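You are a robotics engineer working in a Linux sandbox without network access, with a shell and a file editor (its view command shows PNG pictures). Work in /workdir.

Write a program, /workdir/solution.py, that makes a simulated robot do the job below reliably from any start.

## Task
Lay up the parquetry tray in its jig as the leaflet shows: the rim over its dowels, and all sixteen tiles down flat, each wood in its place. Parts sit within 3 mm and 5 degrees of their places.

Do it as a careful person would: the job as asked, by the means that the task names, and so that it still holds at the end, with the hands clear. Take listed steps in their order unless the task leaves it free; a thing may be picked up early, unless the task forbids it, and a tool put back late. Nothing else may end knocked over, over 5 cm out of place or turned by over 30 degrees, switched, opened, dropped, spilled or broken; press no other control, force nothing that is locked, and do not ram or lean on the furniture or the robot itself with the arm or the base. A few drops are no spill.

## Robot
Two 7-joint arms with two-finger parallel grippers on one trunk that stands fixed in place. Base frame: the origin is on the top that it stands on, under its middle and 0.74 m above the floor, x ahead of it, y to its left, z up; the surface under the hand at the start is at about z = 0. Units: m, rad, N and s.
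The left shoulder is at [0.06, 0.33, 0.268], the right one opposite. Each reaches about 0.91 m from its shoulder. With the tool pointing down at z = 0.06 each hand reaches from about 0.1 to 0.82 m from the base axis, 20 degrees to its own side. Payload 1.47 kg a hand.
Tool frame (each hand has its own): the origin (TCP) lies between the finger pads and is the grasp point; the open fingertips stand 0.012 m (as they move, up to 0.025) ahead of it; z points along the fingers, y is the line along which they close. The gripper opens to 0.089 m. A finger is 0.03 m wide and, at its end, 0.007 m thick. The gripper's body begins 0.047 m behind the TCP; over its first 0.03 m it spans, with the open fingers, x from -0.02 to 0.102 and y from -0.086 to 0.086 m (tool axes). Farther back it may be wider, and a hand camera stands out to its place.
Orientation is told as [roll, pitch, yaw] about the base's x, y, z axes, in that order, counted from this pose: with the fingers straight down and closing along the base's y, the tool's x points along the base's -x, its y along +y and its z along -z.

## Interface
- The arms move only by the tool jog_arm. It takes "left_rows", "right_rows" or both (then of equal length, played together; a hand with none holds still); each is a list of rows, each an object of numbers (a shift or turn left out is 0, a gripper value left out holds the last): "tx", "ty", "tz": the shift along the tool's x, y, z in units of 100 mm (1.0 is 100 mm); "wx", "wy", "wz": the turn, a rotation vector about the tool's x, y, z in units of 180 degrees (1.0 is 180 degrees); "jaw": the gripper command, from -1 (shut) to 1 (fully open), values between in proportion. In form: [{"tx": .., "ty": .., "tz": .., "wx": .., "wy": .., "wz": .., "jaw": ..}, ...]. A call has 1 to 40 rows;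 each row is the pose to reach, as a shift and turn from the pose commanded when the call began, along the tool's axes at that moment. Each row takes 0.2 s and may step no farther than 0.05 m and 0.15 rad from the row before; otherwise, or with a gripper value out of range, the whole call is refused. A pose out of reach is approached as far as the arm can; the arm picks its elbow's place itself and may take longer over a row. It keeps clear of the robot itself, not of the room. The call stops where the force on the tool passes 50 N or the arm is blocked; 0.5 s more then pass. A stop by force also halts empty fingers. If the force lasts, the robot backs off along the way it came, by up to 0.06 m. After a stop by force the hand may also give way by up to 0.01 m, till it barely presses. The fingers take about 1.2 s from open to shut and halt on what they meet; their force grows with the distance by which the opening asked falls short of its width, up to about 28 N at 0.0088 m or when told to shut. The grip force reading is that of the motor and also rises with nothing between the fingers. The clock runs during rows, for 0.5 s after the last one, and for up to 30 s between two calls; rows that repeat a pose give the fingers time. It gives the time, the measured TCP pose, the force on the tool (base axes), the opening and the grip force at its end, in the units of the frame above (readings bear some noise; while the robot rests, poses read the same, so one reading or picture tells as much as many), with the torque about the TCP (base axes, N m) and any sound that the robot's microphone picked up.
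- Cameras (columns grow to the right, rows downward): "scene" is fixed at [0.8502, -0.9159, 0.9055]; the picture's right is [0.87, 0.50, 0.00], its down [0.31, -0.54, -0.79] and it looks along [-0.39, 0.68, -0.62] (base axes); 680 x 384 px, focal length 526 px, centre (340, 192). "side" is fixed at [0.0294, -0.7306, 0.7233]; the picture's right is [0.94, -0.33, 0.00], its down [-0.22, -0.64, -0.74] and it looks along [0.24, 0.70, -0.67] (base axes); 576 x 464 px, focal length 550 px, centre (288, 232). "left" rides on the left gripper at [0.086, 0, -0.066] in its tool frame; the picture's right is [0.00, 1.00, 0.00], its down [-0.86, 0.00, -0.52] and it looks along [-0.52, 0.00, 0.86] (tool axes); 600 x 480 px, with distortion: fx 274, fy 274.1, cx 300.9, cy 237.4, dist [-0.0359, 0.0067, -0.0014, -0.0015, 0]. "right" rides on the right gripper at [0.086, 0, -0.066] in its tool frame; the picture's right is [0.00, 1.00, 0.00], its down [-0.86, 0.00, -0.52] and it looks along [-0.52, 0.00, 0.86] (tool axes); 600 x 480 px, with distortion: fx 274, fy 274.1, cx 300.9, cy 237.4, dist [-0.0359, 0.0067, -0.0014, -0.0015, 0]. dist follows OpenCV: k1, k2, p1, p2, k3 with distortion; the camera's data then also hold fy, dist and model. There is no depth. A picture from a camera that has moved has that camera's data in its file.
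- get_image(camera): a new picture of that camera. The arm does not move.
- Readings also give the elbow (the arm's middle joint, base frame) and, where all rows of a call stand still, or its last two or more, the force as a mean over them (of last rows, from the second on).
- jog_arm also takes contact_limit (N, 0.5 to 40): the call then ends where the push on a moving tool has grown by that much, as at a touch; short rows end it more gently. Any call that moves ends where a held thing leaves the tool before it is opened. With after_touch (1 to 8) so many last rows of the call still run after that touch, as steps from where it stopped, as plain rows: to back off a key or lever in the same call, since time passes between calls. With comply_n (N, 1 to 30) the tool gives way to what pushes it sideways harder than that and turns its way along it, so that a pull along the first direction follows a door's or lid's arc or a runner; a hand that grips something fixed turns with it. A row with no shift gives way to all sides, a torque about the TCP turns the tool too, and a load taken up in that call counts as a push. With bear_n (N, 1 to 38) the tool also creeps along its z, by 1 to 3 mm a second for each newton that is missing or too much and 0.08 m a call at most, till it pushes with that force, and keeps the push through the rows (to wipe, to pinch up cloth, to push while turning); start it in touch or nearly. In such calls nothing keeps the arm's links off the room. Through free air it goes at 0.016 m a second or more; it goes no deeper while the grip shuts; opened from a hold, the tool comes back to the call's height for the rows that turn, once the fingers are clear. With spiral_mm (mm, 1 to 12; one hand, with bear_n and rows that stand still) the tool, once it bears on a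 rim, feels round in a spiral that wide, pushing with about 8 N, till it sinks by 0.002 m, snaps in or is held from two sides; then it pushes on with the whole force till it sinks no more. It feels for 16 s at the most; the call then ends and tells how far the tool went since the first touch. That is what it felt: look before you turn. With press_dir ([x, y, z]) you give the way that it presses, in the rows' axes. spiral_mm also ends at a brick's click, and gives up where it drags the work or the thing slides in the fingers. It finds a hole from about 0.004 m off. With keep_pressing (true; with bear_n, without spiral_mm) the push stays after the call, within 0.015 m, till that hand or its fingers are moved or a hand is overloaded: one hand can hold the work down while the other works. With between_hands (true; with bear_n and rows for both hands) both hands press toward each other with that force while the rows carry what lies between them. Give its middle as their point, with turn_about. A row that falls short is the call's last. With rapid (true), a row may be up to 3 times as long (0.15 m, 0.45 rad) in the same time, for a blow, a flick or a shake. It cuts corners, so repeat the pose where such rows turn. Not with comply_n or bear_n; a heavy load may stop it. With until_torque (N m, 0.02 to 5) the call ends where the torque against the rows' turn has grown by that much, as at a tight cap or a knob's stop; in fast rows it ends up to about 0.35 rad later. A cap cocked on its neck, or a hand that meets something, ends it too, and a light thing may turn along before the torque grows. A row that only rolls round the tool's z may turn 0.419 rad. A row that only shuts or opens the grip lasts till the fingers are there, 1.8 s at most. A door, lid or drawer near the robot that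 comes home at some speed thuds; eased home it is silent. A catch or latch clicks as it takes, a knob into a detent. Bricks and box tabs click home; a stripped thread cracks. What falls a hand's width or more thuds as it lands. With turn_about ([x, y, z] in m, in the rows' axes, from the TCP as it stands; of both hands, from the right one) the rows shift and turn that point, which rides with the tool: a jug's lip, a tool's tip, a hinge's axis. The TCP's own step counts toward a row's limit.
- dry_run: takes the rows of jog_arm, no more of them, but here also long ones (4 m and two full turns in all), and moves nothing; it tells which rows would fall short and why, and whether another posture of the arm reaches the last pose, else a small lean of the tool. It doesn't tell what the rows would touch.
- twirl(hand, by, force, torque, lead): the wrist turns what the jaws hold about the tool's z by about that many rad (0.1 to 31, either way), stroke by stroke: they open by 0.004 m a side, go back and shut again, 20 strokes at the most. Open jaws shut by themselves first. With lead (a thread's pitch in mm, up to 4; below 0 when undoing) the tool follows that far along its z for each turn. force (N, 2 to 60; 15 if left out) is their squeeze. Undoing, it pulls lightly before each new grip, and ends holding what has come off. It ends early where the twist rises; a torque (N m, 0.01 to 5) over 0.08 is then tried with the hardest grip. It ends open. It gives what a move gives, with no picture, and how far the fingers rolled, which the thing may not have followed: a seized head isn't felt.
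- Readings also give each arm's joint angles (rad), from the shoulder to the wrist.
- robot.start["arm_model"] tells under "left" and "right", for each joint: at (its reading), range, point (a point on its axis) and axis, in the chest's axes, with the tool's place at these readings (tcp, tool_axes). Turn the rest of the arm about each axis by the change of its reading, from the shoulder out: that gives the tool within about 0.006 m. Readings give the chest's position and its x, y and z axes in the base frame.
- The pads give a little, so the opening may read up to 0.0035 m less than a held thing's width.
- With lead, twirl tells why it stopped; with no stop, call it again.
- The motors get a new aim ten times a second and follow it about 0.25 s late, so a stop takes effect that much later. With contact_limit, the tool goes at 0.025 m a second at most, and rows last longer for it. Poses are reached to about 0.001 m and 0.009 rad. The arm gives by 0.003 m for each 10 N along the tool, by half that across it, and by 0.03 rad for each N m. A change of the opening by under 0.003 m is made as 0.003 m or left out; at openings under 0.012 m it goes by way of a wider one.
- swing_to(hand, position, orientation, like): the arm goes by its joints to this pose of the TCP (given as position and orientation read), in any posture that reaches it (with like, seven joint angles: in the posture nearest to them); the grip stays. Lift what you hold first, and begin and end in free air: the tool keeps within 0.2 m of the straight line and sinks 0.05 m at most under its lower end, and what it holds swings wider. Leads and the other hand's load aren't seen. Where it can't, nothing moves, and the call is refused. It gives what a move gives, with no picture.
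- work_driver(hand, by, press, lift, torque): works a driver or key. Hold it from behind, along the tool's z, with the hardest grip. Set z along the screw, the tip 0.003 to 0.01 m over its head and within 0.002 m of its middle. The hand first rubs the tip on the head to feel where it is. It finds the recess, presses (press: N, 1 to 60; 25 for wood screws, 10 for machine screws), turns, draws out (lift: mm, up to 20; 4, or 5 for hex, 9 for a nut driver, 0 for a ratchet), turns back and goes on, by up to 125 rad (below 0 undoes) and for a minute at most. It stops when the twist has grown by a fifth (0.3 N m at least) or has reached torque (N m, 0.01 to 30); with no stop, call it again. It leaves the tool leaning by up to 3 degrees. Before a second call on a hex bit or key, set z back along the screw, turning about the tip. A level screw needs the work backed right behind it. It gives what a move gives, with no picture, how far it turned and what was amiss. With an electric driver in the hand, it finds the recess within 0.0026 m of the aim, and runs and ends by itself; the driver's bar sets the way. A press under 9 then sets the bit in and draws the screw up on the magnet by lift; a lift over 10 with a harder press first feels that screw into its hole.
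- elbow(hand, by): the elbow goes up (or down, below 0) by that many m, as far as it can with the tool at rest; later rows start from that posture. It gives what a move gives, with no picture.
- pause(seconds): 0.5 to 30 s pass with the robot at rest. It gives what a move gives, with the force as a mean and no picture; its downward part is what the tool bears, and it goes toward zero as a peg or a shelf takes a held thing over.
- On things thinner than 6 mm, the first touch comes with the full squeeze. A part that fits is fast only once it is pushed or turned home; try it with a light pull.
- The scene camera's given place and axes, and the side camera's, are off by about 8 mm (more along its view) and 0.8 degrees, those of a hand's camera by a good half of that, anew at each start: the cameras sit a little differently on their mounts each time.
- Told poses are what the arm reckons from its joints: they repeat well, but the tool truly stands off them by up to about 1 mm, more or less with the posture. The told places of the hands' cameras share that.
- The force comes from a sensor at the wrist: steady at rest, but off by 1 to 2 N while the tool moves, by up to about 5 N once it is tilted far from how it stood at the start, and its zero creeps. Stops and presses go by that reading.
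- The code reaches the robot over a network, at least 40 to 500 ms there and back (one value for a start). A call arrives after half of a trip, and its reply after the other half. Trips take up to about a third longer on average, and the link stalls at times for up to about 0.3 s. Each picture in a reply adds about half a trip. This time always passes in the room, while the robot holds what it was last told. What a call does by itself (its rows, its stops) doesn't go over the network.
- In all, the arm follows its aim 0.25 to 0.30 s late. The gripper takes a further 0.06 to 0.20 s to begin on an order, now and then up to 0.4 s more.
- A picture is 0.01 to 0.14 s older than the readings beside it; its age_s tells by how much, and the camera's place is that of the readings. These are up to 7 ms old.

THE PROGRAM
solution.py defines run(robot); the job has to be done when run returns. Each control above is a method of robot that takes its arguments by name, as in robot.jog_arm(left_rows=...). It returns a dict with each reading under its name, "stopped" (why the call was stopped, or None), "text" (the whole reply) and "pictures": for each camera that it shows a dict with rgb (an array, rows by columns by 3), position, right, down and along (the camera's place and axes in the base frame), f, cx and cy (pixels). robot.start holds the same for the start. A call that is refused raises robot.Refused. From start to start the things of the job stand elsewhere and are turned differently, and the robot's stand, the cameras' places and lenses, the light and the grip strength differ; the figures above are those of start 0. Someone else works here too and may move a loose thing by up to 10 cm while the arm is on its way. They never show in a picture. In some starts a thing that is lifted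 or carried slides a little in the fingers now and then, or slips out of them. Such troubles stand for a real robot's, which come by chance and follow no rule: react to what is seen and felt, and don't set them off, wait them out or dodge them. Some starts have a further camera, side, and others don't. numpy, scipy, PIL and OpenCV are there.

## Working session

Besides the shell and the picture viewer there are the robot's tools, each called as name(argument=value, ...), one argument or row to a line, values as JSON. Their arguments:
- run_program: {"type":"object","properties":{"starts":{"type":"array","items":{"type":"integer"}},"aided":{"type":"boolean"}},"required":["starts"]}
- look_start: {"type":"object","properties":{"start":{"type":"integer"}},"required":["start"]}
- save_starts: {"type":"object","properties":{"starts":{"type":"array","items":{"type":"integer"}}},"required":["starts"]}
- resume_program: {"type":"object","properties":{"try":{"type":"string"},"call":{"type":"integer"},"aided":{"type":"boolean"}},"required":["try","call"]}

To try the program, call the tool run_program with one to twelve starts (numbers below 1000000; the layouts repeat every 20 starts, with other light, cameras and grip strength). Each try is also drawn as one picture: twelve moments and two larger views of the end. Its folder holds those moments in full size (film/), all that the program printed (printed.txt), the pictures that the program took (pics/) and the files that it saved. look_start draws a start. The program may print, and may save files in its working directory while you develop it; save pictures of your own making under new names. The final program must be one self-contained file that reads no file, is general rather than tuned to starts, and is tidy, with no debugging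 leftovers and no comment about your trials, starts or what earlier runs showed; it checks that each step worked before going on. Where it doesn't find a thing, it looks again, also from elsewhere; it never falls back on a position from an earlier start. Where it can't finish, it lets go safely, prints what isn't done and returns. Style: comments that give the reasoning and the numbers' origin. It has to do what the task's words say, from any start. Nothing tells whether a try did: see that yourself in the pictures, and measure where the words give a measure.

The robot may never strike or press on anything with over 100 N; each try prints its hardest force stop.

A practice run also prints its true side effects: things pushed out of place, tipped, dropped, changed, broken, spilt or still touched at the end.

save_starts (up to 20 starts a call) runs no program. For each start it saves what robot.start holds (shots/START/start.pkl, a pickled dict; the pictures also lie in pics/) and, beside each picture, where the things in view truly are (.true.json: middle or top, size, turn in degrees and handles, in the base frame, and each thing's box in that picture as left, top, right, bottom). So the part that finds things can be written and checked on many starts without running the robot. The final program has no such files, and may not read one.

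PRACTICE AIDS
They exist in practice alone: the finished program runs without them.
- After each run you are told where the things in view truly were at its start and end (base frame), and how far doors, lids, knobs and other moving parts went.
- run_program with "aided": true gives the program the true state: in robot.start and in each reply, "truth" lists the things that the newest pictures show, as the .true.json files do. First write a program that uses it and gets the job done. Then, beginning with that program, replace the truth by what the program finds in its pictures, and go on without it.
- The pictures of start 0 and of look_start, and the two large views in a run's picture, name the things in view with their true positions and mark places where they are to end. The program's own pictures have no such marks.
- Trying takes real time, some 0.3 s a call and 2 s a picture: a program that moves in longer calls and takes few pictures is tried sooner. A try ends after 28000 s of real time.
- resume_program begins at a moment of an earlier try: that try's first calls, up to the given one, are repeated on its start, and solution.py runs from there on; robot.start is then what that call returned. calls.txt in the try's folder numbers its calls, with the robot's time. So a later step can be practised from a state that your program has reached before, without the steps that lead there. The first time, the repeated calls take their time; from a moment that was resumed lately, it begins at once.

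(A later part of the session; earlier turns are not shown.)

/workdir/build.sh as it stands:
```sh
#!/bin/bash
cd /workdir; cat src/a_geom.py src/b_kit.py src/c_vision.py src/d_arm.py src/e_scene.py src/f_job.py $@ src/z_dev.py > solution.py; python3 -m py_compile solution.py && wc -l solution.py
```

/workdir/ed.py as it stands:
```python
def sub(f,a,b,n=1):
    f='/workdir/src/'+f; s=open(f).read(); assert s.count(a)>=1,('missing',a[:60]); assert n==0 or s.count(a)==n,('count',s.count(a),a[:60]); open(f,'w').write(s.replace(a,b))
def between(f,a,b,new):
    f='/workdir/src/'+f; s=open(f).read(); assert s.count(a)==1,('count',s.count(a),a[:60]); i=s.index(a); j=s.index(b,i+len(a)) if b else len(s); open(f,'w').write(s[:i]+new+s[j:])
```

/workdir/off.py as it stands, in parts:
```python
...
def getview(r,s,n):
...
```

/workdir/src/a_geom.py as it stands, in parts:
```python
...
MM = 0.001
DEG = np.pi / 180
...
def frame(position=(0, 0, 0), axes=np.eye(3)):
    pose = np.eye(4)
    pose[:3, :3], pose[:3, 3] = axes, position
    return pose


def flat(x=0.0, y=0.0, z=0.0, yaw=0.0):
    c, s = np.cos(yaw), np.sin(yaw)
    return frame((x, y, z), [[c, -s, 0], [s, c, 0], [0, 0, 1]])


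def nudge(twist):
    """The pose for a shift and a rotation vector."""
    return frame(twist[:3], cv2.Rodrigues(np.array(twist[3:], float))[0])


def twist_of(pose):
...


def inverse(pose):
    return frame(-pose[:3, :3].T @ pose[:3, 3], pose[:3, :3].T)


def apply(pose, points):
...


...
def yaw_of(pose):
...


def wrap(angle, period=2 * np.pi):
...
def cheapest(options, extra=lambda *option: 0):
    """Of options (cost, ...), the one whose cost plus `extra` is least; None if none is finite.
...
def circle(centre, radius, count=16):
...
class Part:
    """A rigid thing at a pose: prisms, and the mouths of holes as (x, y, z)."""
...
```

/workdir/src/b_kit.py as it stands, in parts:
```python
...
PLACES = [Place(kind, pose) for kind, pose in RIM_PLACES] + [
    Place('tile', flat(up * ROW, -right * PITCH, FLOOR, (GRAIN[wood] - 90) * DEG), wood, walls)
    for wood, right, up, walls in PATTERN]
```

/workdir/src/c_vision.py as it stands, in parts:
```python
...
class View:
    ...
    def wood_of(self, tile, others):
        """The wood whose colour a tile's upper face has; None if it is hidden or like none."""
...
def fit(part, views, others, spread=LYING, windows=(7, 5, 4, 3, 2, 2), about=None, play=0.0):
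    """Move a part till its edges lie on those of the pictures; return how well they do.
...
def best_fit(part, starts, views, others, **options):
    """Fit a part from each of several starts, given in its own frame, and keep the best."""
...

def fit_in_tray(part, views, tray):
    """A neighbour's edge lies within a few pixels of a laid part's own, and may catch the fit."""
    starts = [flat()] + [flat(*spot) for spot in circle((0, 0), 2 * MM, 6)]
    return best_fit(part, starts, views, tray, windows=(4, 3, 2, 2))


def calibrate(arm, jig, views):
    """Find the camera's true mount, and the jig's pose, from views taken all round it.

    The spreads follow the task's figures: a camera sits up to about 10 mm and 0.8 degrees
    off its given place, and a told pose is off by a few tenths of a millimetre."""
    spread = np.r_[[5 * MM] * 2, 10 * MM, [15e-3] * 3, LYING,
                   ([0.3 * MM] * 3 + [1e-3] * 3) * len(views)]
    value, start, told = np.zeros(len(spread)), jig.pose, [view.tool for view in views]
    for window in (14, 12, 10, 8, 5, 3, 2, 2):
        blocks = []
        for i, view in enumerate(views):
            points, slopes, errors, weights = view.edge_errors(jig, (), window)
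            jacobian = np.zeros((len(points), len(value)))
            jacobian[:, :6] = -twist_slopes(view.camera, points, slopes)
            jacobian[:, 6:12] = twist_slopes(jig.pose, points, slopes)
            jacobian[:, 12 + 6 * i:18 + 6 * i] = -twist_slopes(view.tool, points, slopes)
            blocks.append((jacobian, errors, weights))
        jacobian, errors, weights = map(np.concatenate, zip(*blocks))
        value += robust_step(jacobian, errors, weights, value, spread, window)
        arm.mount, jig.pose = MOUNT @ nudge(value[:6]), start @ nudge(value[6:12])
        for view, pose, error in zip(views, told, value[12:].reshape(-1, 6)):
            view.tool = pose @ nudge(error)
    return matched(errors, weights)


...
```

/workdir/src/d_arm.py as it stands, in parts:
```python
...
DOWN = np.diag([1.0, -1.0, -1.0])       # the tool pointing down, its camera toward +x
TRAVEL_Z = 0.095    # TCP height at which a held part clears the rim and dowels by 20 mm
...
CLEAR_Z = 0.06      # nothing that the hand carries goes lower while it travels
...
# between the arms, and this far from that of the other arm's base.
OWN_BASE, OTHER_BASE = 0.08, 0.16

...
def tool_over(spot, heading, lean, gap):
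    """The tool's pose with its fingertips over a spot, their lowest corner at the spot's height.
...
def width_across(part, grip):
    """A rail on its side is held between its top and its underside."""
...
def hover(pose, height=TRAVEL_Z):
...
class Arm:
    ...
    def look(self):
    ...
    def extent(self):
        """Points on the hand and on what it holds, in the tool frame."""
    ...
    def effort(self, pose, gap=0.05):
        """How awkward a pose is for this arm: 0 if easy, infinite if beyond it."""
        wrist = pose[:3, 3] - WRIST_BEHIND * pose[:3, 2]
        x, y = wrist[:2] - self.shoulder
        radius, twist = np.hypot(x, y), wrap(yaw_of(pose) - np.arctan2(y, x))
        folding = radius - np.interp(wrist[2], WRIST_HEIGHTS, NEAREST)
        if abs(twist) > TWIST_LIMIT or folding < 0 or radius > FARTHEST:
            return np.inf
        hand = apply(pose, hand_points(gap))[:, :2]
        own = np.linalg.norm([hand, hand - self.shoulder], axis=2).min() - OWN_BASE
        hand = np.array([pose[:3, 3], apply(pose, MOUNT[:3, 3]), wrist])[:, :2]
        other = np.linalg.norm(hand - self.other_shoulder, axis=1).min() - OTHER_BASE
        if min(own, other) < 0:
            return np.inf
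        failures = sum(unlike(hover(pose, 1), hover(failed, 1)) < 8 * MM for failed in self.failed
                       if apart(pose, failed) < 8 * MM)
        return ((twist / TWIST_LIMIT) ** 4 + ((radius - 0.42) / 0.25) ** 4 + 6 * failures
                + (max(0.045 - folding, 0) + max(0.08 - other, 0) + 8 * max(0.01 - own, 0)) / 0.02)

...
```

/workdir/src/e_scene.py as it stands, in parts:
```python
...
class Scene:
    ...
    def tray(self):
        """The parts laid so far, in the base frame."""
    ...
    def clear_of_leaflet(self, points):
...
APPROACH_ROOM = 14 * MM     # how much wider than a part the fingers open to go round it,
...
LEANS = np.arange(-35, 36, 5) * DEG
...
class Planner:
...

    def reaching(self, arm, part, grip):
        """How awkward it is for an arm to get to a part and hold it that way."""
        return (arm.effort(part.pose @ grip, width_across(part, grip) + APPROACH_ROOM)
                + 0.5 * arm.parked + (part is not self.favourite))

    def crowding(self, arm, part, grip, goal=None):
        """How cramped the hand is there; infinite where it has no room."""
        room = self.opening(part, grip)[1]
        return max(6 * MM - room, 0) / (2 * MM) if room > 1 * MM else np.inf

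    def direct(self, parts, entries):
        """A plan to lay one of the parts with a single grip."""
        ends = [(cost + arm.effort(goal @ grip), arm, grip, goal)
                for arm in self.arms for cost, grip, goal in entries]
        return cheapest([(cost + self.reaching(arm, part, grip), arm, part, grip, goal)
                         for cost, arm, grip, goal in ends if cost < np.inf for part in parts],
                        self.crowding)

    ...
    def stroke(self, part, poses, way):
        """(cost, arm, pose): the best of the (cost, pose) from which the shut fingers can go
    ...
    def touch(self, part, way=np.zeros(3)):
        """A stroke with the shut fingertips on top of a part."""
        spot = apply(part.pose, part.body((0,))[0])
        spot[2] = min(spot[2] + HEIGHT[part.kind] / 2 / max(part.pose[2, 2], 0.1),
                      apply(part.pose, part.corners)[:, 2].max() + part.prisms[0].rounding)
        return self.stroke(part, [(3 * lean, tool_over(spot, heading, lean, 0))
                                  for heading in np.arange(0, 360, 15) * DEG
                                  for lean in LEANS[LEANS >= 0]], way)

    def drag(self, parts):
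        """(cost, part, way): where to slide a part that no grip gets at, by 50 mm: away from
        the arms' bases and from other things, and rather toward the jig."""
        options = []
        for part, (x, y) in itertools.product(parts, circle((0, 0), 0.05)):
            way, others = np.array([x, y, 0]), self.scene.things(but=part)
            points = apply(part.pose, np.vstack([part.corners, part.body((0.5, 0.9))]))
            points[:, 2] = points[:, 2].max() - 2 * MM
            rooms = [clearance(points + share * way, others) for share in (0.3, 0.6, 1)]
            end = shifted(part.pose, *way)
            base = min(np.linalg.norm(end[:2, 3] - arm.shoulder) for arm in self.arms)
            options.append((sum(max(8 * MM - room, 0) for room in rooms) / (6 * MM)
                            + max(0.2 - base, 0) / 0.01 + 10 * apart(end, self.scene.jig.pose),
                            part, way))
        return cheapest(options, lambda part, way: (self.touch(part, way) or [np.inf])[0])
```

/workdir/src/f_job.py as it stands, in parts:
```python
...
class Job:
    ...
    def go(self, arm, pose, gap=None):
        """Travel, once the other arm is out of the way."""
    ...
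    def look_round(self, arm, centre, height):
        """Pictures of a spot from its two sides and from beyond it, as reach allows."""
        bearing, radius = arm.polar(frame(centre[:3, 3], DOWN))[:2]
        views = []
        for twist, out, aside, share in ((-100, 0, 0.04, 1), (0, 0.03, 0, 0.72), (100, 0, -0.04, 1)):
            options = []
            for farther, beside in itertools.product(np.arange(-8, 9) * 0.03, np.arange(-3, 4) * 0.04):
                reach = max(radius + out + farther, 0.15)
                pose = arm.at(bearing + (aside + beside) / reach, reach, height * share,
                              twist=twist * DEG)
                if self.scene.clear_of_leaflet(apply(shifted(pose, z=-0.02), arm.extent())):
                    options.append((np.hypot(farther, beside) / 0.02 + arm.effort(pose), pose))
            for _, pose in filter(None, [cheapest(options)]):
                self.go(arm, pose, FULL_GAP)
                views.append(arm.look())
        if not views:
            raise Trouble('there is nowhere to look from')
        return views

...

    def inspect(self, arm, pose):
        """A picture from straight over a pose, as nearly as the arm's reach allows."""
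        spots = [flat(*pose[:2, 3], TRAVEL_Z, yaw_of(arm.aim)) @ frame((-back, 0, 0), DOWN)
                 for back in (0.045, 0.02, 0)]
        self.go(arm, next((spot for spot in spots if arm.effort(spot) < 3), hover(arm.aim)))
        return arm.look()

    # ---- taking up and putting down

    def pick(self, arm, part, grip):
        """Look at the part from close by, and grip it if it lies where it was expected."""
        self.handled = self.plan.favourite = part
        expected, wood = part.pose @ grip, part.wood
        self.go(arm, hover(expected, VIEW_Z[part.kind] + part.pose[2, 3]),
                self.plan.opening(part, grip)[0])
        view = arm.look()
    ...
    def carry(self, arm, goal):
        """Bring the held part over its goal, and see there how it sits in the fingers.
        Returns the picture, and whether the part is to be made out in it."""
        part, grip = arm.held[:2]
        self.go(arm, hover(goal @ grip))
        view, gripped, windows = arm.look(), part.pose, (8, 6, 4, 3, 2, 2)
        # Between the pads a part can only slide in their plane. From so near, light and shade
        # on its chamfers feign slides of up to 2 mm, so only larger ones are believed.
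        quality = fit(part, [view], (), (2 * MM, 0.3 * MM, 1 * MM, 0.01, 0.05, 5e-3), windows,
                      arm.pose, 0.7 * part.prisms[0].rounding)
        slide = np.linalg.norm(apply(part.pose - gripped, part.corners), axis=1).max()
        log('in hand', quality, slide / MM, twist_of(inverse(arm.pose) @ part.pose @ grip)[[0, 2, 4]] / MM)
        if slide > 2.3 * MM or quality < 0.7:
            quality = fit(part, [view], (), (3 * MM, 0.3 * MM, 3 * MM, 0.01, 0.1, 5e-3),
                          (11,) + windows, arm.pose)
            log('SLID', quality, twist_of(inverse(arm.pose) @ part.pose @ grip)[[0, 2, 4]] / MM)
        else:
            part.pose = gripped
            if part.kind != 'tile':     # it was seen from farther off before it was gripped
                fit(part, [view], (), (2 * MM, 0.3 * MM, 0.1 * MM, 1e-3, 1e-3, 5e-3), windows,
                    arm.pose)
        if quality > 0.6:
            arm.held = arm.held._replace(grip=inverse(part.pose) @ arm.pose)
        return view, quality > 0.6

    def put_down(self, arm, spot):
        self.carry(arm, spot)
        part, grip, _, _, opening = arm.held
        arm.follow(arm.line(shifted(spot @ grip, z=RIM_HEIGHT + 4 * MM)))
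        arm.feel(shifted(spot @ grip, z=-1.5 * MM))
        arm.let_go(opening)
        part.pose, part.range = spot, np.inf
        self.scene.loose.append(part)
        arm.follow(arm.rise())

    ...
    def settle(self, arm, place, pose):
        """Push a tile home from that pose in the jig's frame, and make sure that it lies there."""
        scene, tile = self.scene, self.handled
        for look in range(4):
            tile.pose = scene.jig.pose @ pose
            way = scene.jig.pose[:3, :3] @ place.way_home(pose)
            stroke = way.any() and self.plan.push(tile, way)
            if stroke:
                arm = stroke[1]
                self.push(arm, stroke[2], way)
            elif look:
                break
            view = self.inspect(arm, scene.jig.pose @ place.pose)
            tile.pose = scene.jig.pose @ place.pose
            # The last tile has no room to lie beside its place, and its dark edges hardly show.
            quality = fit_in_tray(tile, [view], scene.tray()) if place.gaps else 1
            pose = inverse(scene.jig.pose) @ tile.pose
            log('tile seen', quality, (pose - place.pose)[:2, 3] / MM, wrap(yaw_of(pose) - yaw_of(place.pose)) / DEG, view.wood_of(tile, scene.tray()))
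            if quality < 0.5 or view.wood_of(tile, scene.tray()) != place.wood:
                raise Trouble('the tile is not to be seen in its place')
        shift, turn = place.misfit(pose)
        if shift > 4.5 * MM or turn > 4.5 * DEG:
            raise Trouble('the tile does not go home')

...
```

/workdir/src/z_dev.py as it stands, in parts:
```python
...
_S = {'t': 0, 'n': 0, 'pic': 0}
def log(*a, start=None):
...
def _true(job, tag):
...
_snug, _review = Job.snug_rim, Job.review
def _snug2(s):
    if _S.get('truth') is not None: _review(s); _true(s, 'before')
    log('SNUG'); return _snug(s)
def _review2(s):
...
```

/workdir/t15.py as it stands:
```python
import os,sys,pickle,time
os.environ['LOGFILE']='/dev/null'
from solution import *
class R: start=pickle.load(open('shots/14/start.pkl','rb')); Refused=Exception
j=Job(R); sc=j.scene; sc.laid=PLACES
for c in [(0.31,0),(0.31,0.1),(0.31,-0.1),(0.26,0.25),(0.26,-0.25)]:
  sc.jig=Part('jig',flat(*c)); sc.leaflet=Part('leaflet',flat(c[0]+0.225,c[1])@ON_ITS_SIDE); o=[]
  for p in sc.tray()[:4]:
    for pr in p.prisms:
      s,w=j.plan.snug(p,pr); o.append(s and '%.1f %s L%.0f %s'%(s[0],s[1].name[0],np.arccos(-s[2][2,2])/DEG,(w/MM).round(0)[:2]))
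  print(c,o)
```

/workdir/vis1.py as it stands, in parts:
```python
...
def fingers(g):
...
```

View /workdir/pics/a.png

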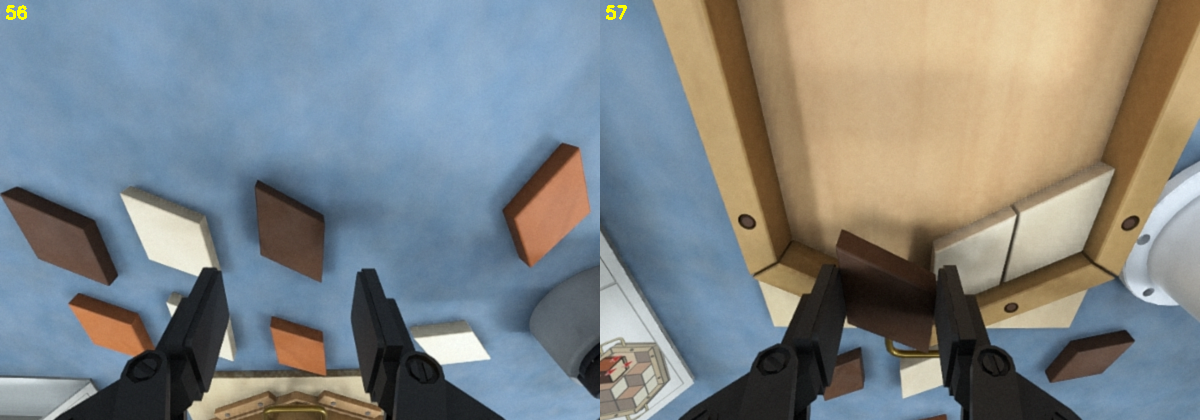

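```bash
cd /workdir && cat > e7.py <<'E'
from ed import *
f='f_job.py'
between(f,'''        view, gripped, windows = arm.look()''','''    def put_down(''','''        view, gripped, windows = arm.look(), part.pose, (8, 6, 4, 3, 2, 2)

        def slid():
            return np.linalg.norm(apply(part.pose - gripped, part.corners), axis=1).max() > 2.3 * MM
        # Between the pads a part can only slide in their plane. From so near, light and shade
        # on its chamfers feign slides of up to 2 mm, so only larger ones are believed.
        quality = fit(part, [view], (), (2 * MM, 0.3 * MM, 1 * MM, 0.01, 0.05, 5e-3), windows,
                      arm.pose, 0.7 * part.prisms[0].rounding)
        log('in hand', quality, slid(), twist_of(inverse(arm.pose) @ part.pose @ grip)[[0, 2, 4]] / MM)
        if slid() or quality < 0.7:
            quality = fit(part, [view], (), (3 * MM, 0.3 * MM, 3 * MM, 0.01, 0.1, 5e-3),
                          (11,) + windows, arm.pose)
            log('SLID', quality, twist_of(inverse(arm.pose) @ part.pose @ grip)[[0, 2, 4]] / MM)
        # Walnut hardly shows against the fingers; less is asked to bear out that nothing moved.
        made_out = quality > (0.6 if slid() else 0.45)
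        if not (made_out and slid()):
            part.pose = gripped
            if part.kind != 'tile':     # it was seen from farther off before it was gripped
                fit(part, [view], (), (2 * MM, 0.3 * MM, 0.1 * MM, 1e-3, 1e-3, 5e-3), windows,
                    arm.pose)
        arm.held = arm.held._replace(grip=inverse(part.pose) @ arm.pose)
        return view, made_out

''')
between(f,'''    def inspect(self''','''    # ---- taking up''','''    def inspect(self, arm, pose):
        """A picture from over a tile, which then lies just ahead of the fingers."""
        options = []
        for turn, lean, height in itertools.product(np.arange(-180, 180, 30) * DEG, LEANS[1::3],
                                                    (TRAVEL_Z, TRAVEL_Z + 0.03)):
            spot = (flat(*pose[:3, 3], yaw_of(arm.aim) + turn) @ nudge([0, 0, 0, 0, lean, 0])
                    @ frame((-0.045, 0, height - pose[2, 3]), DOWN))
            lowest = apply(spot, arm.extent())[:, 2].min()
            if lowest > CLEAR_Z and self.scene.clear_of_leaflet(apply(spot, arm.extent())):
                options.append((abs(turn) + 4 * abs(lean) + height / 0.03, spot))
        self.go(arm, (cheapest(options, arm.effort) or (0, hover(arm.aim)))[1])
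        return arm.look()

''')
sub(f,"quality = fit_in_tray(tile, [view], scene.tray()) if place.gaps else 1","quality = fit_in_tray(tile, [view], scene.tray(), 3) if place.gaps else 1")
sub(f,"np.hypot(farther, beside) / 0.02 +","np.hypot(farther, beside) / 0.025 +")
between('c_vision.py','def fit_in_tray(','def calibrate(','''def fit_in_tray(part, views, tray, rings=0):
    """A neighbour's edge lies within a few pixels of a laid part's own, and may catch the fit.
    While the match is poor, the search goes on outward by so many rings of 5 mm."""
    home, windows = part.pose, (4, 3, 2, 2)
    starts = [flat()] + [flat(*spot) for spot in circle((0, 0), 2 * MM, 6)]
    best = best_fit(part, starts, views, tray, windows=windows), part.pose
    for ring in range(1, rings + 1):
        if best[0] < 0.8:
            starts = [flat(*spot, yaw=turn * DEG) for turn in (-8, 0, 8)
                      for spot in circle((0, 0), ring * 5 * MM, 6 * ring)]
            part.pose = home
            quality = best_fit(part, starts, views, tray, windows=(6,) + windows)
            if quality > best[0] + 0.1:
                best = quality, part.pose
    part.pose = best[1]
    return best[0]


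''')
f='d_arm.py'
sub(f,"OWN_BASE, OTHER_BASE = 0.08, 0.16","OWN_BASE, OTHER_BASE = 0.085, 0.175")
sub(f,"max(0.08 - other, 0)","max(0.07 - other, 0)")
f='e_scene.py'
between(f,'    def reaching(','    def crowding(','''    def reaching(self, arm, part, grip, limit=6):
        """How awkward it is for an arm to get to a part and hold it that way. The limit rules
        out the poses at which an arm has failed, and those at the very edge of its reach."""
        effort = arm.effort(part.pose @ grip, width_across(part, grip) + APPROACH_ROOM)
        return effort + 0.5 * arm.parked + (part is not self.favourite) if effort < limit else np.inf

''')
sub(f,'''(cost + self.reaching(arm, part, grip), arm, part, grip, goal)
''','''(cost + self.reaching(arm, part, grip, 3), arm, part, grip, goal)
''')
between(f,'''        return self.stroke(part, [(3 * lean''','''    def drag(''','''        return self.stroke(part, [
            (3 * lean + out / 0.01, tool_over(apply(flat(*spot, heading), (out, 0, 0)), heading, lean, 0))
            for heading, lean, out in itertools.product(np.arange(0, 360, 15) * DEG,
                                                        LEANS[LEANS >= 0], (0, 8 * MM))], way)

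''')
sub('z_dev.py',"    if _S.get('truth') is not None: _review(s); _true(s, 'before')\n","")
E
python3 e7.py && sed -i 's/s\/in hand (\[0-9.\]+) (\[0-9\]+\\.\[0-9\]).\*\/h\\1 \\2\//s\/in hand ([0-9.]+) .*\/h\\1\//' tl.sh && ./build.sh && python3 t12.py | head -18; python3 t15.py; cat > t18.py <<'E'
from off import *
for n in (37,42,43,55,75,91,95):
    j,v=getview('017','14',n); p=PLACES[len(j.laid)]; t=Part('tile',j.jig.pose@p.pose,p.wood); t0=time.time()
    q=fit_in_tray(t,[v],j.tray(),3); r=inverse(j.jig.pose)@t.pose
    print(n,'%.2f'%q,(r-p.pose)[:2,3]/MM,round(wrap(yaw_of(r)-yaw_of(p.pose))/DEG),v.wood_of(t,j.tray()),'%.1fs'%(time.time()-t0))
E
python3 t18.py
```

```text
1996 solution.py
(0.31, 0)
(0.31, 0.1)
(0.31, -0.1)
(0.26, 0.25)
  1 [] ['3.1 l L30 mid16 low29']
  4 [15, 29] ['1.6 l L25 mid-10 low4', 'push 5.6 l L15']
  5 [39, 43] ['1.0 l L0 mid0 low15', 'push 3.1 l L0']
  8 [39, 39] ['2.3 l L0 mid0 low15', 'push 4.6 l L15']
  10 [3, 3] ['2.3 l L0 mid0 low15']
  14 [3, 7] ['2.3 l L0 mid0 low15']
  15 [3, 17] ['2.8 l L0 mid-11 low4', 'push 1.7 l L0']
(0.26, -0.25)
  1 [] ['3.1 r L30 mid16 low29']
  4 [3, 17] ['3.4 r L0 mid11 low26', 'push 4.7 r L15']
  8 [15, 15] ['1.3 r L20 mid-10 low4', 'push 4.1 r L15']
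  15 [3, 17] ['7.8 r L30 mid1 low14', 'push 7.8 r L30']
  17 [17, 17] ['2.1 r L0 mid0 low15', 'push 3.5 r L0']
(0.26, 0.1)
(0.31, 0) ['0.8 r L0 [-2.  0.]', '0.8 l L0 [2. 0.]', '0.6 l L0 [ 1. -2.]', '0.5 r L0 [-1. -2.]', '0.5 l L0 [-1.  2.]', '0.6 r L0 [1. 2.]']
(0.31, 0.1) ['0.8 l L0 [-2.  0.]', '0.9 l L0 [2. 0.]', '1.7 l L0 [ 1. -2.]', '1.1 r L0 [-1. -2.]', '0.5 l L0 [-1.  2.]', '0.4 r L0 [1. 2.]']
(0.31, -0.1) ['0.8 r L0 [-2.  0.]', '0.9 r L0 [2. 0.]', '0.4 l L0 [ 1. -2.]', '0.5 r L0 [-1. -2.]', '1.1 l L0 [-1.  2.]', '1.7 r L0 [1. 2.]']
(0.26, 0.25) ['0.9 l L0 [-2.  0.]', '7.2 l L30 [2. 0.]', '5.3 l L15 [ 1. -2.]', '1.3 l L0 [-1. -2.]', '0.6 l L0 [-1.  2.]', '1.5 l L0 [1. 2.]']
(0.26, -0.25) ['0.9 r L0 [-2.  0.]', '7.2 r L30 [2. 0.]', '1.5 r L0 [ 1. -2.]', '0.6 r L0 [-1. -2.]', '1.3 r L0 [-1.  2.]', '5.3 r L15 [1. 2.]']
37 0.60 [-0.74  2.73] 0 maple 0.8s
42 0.96 [ -2.27 -16.41] 4 maple 0.4s
43 0.58 [-1.38 -5.65] -3 maple 0.7s
55 1.00 [-0.35  1.96] 0 maple 0.0s
75 0.83 [11.06  8.5 ] -3 maple 0.8s
91 0.80 [10.9 10.2] -1 maple 0.8s
95 0.92 [-3.3   0.99] 0 maple 0.0s
```

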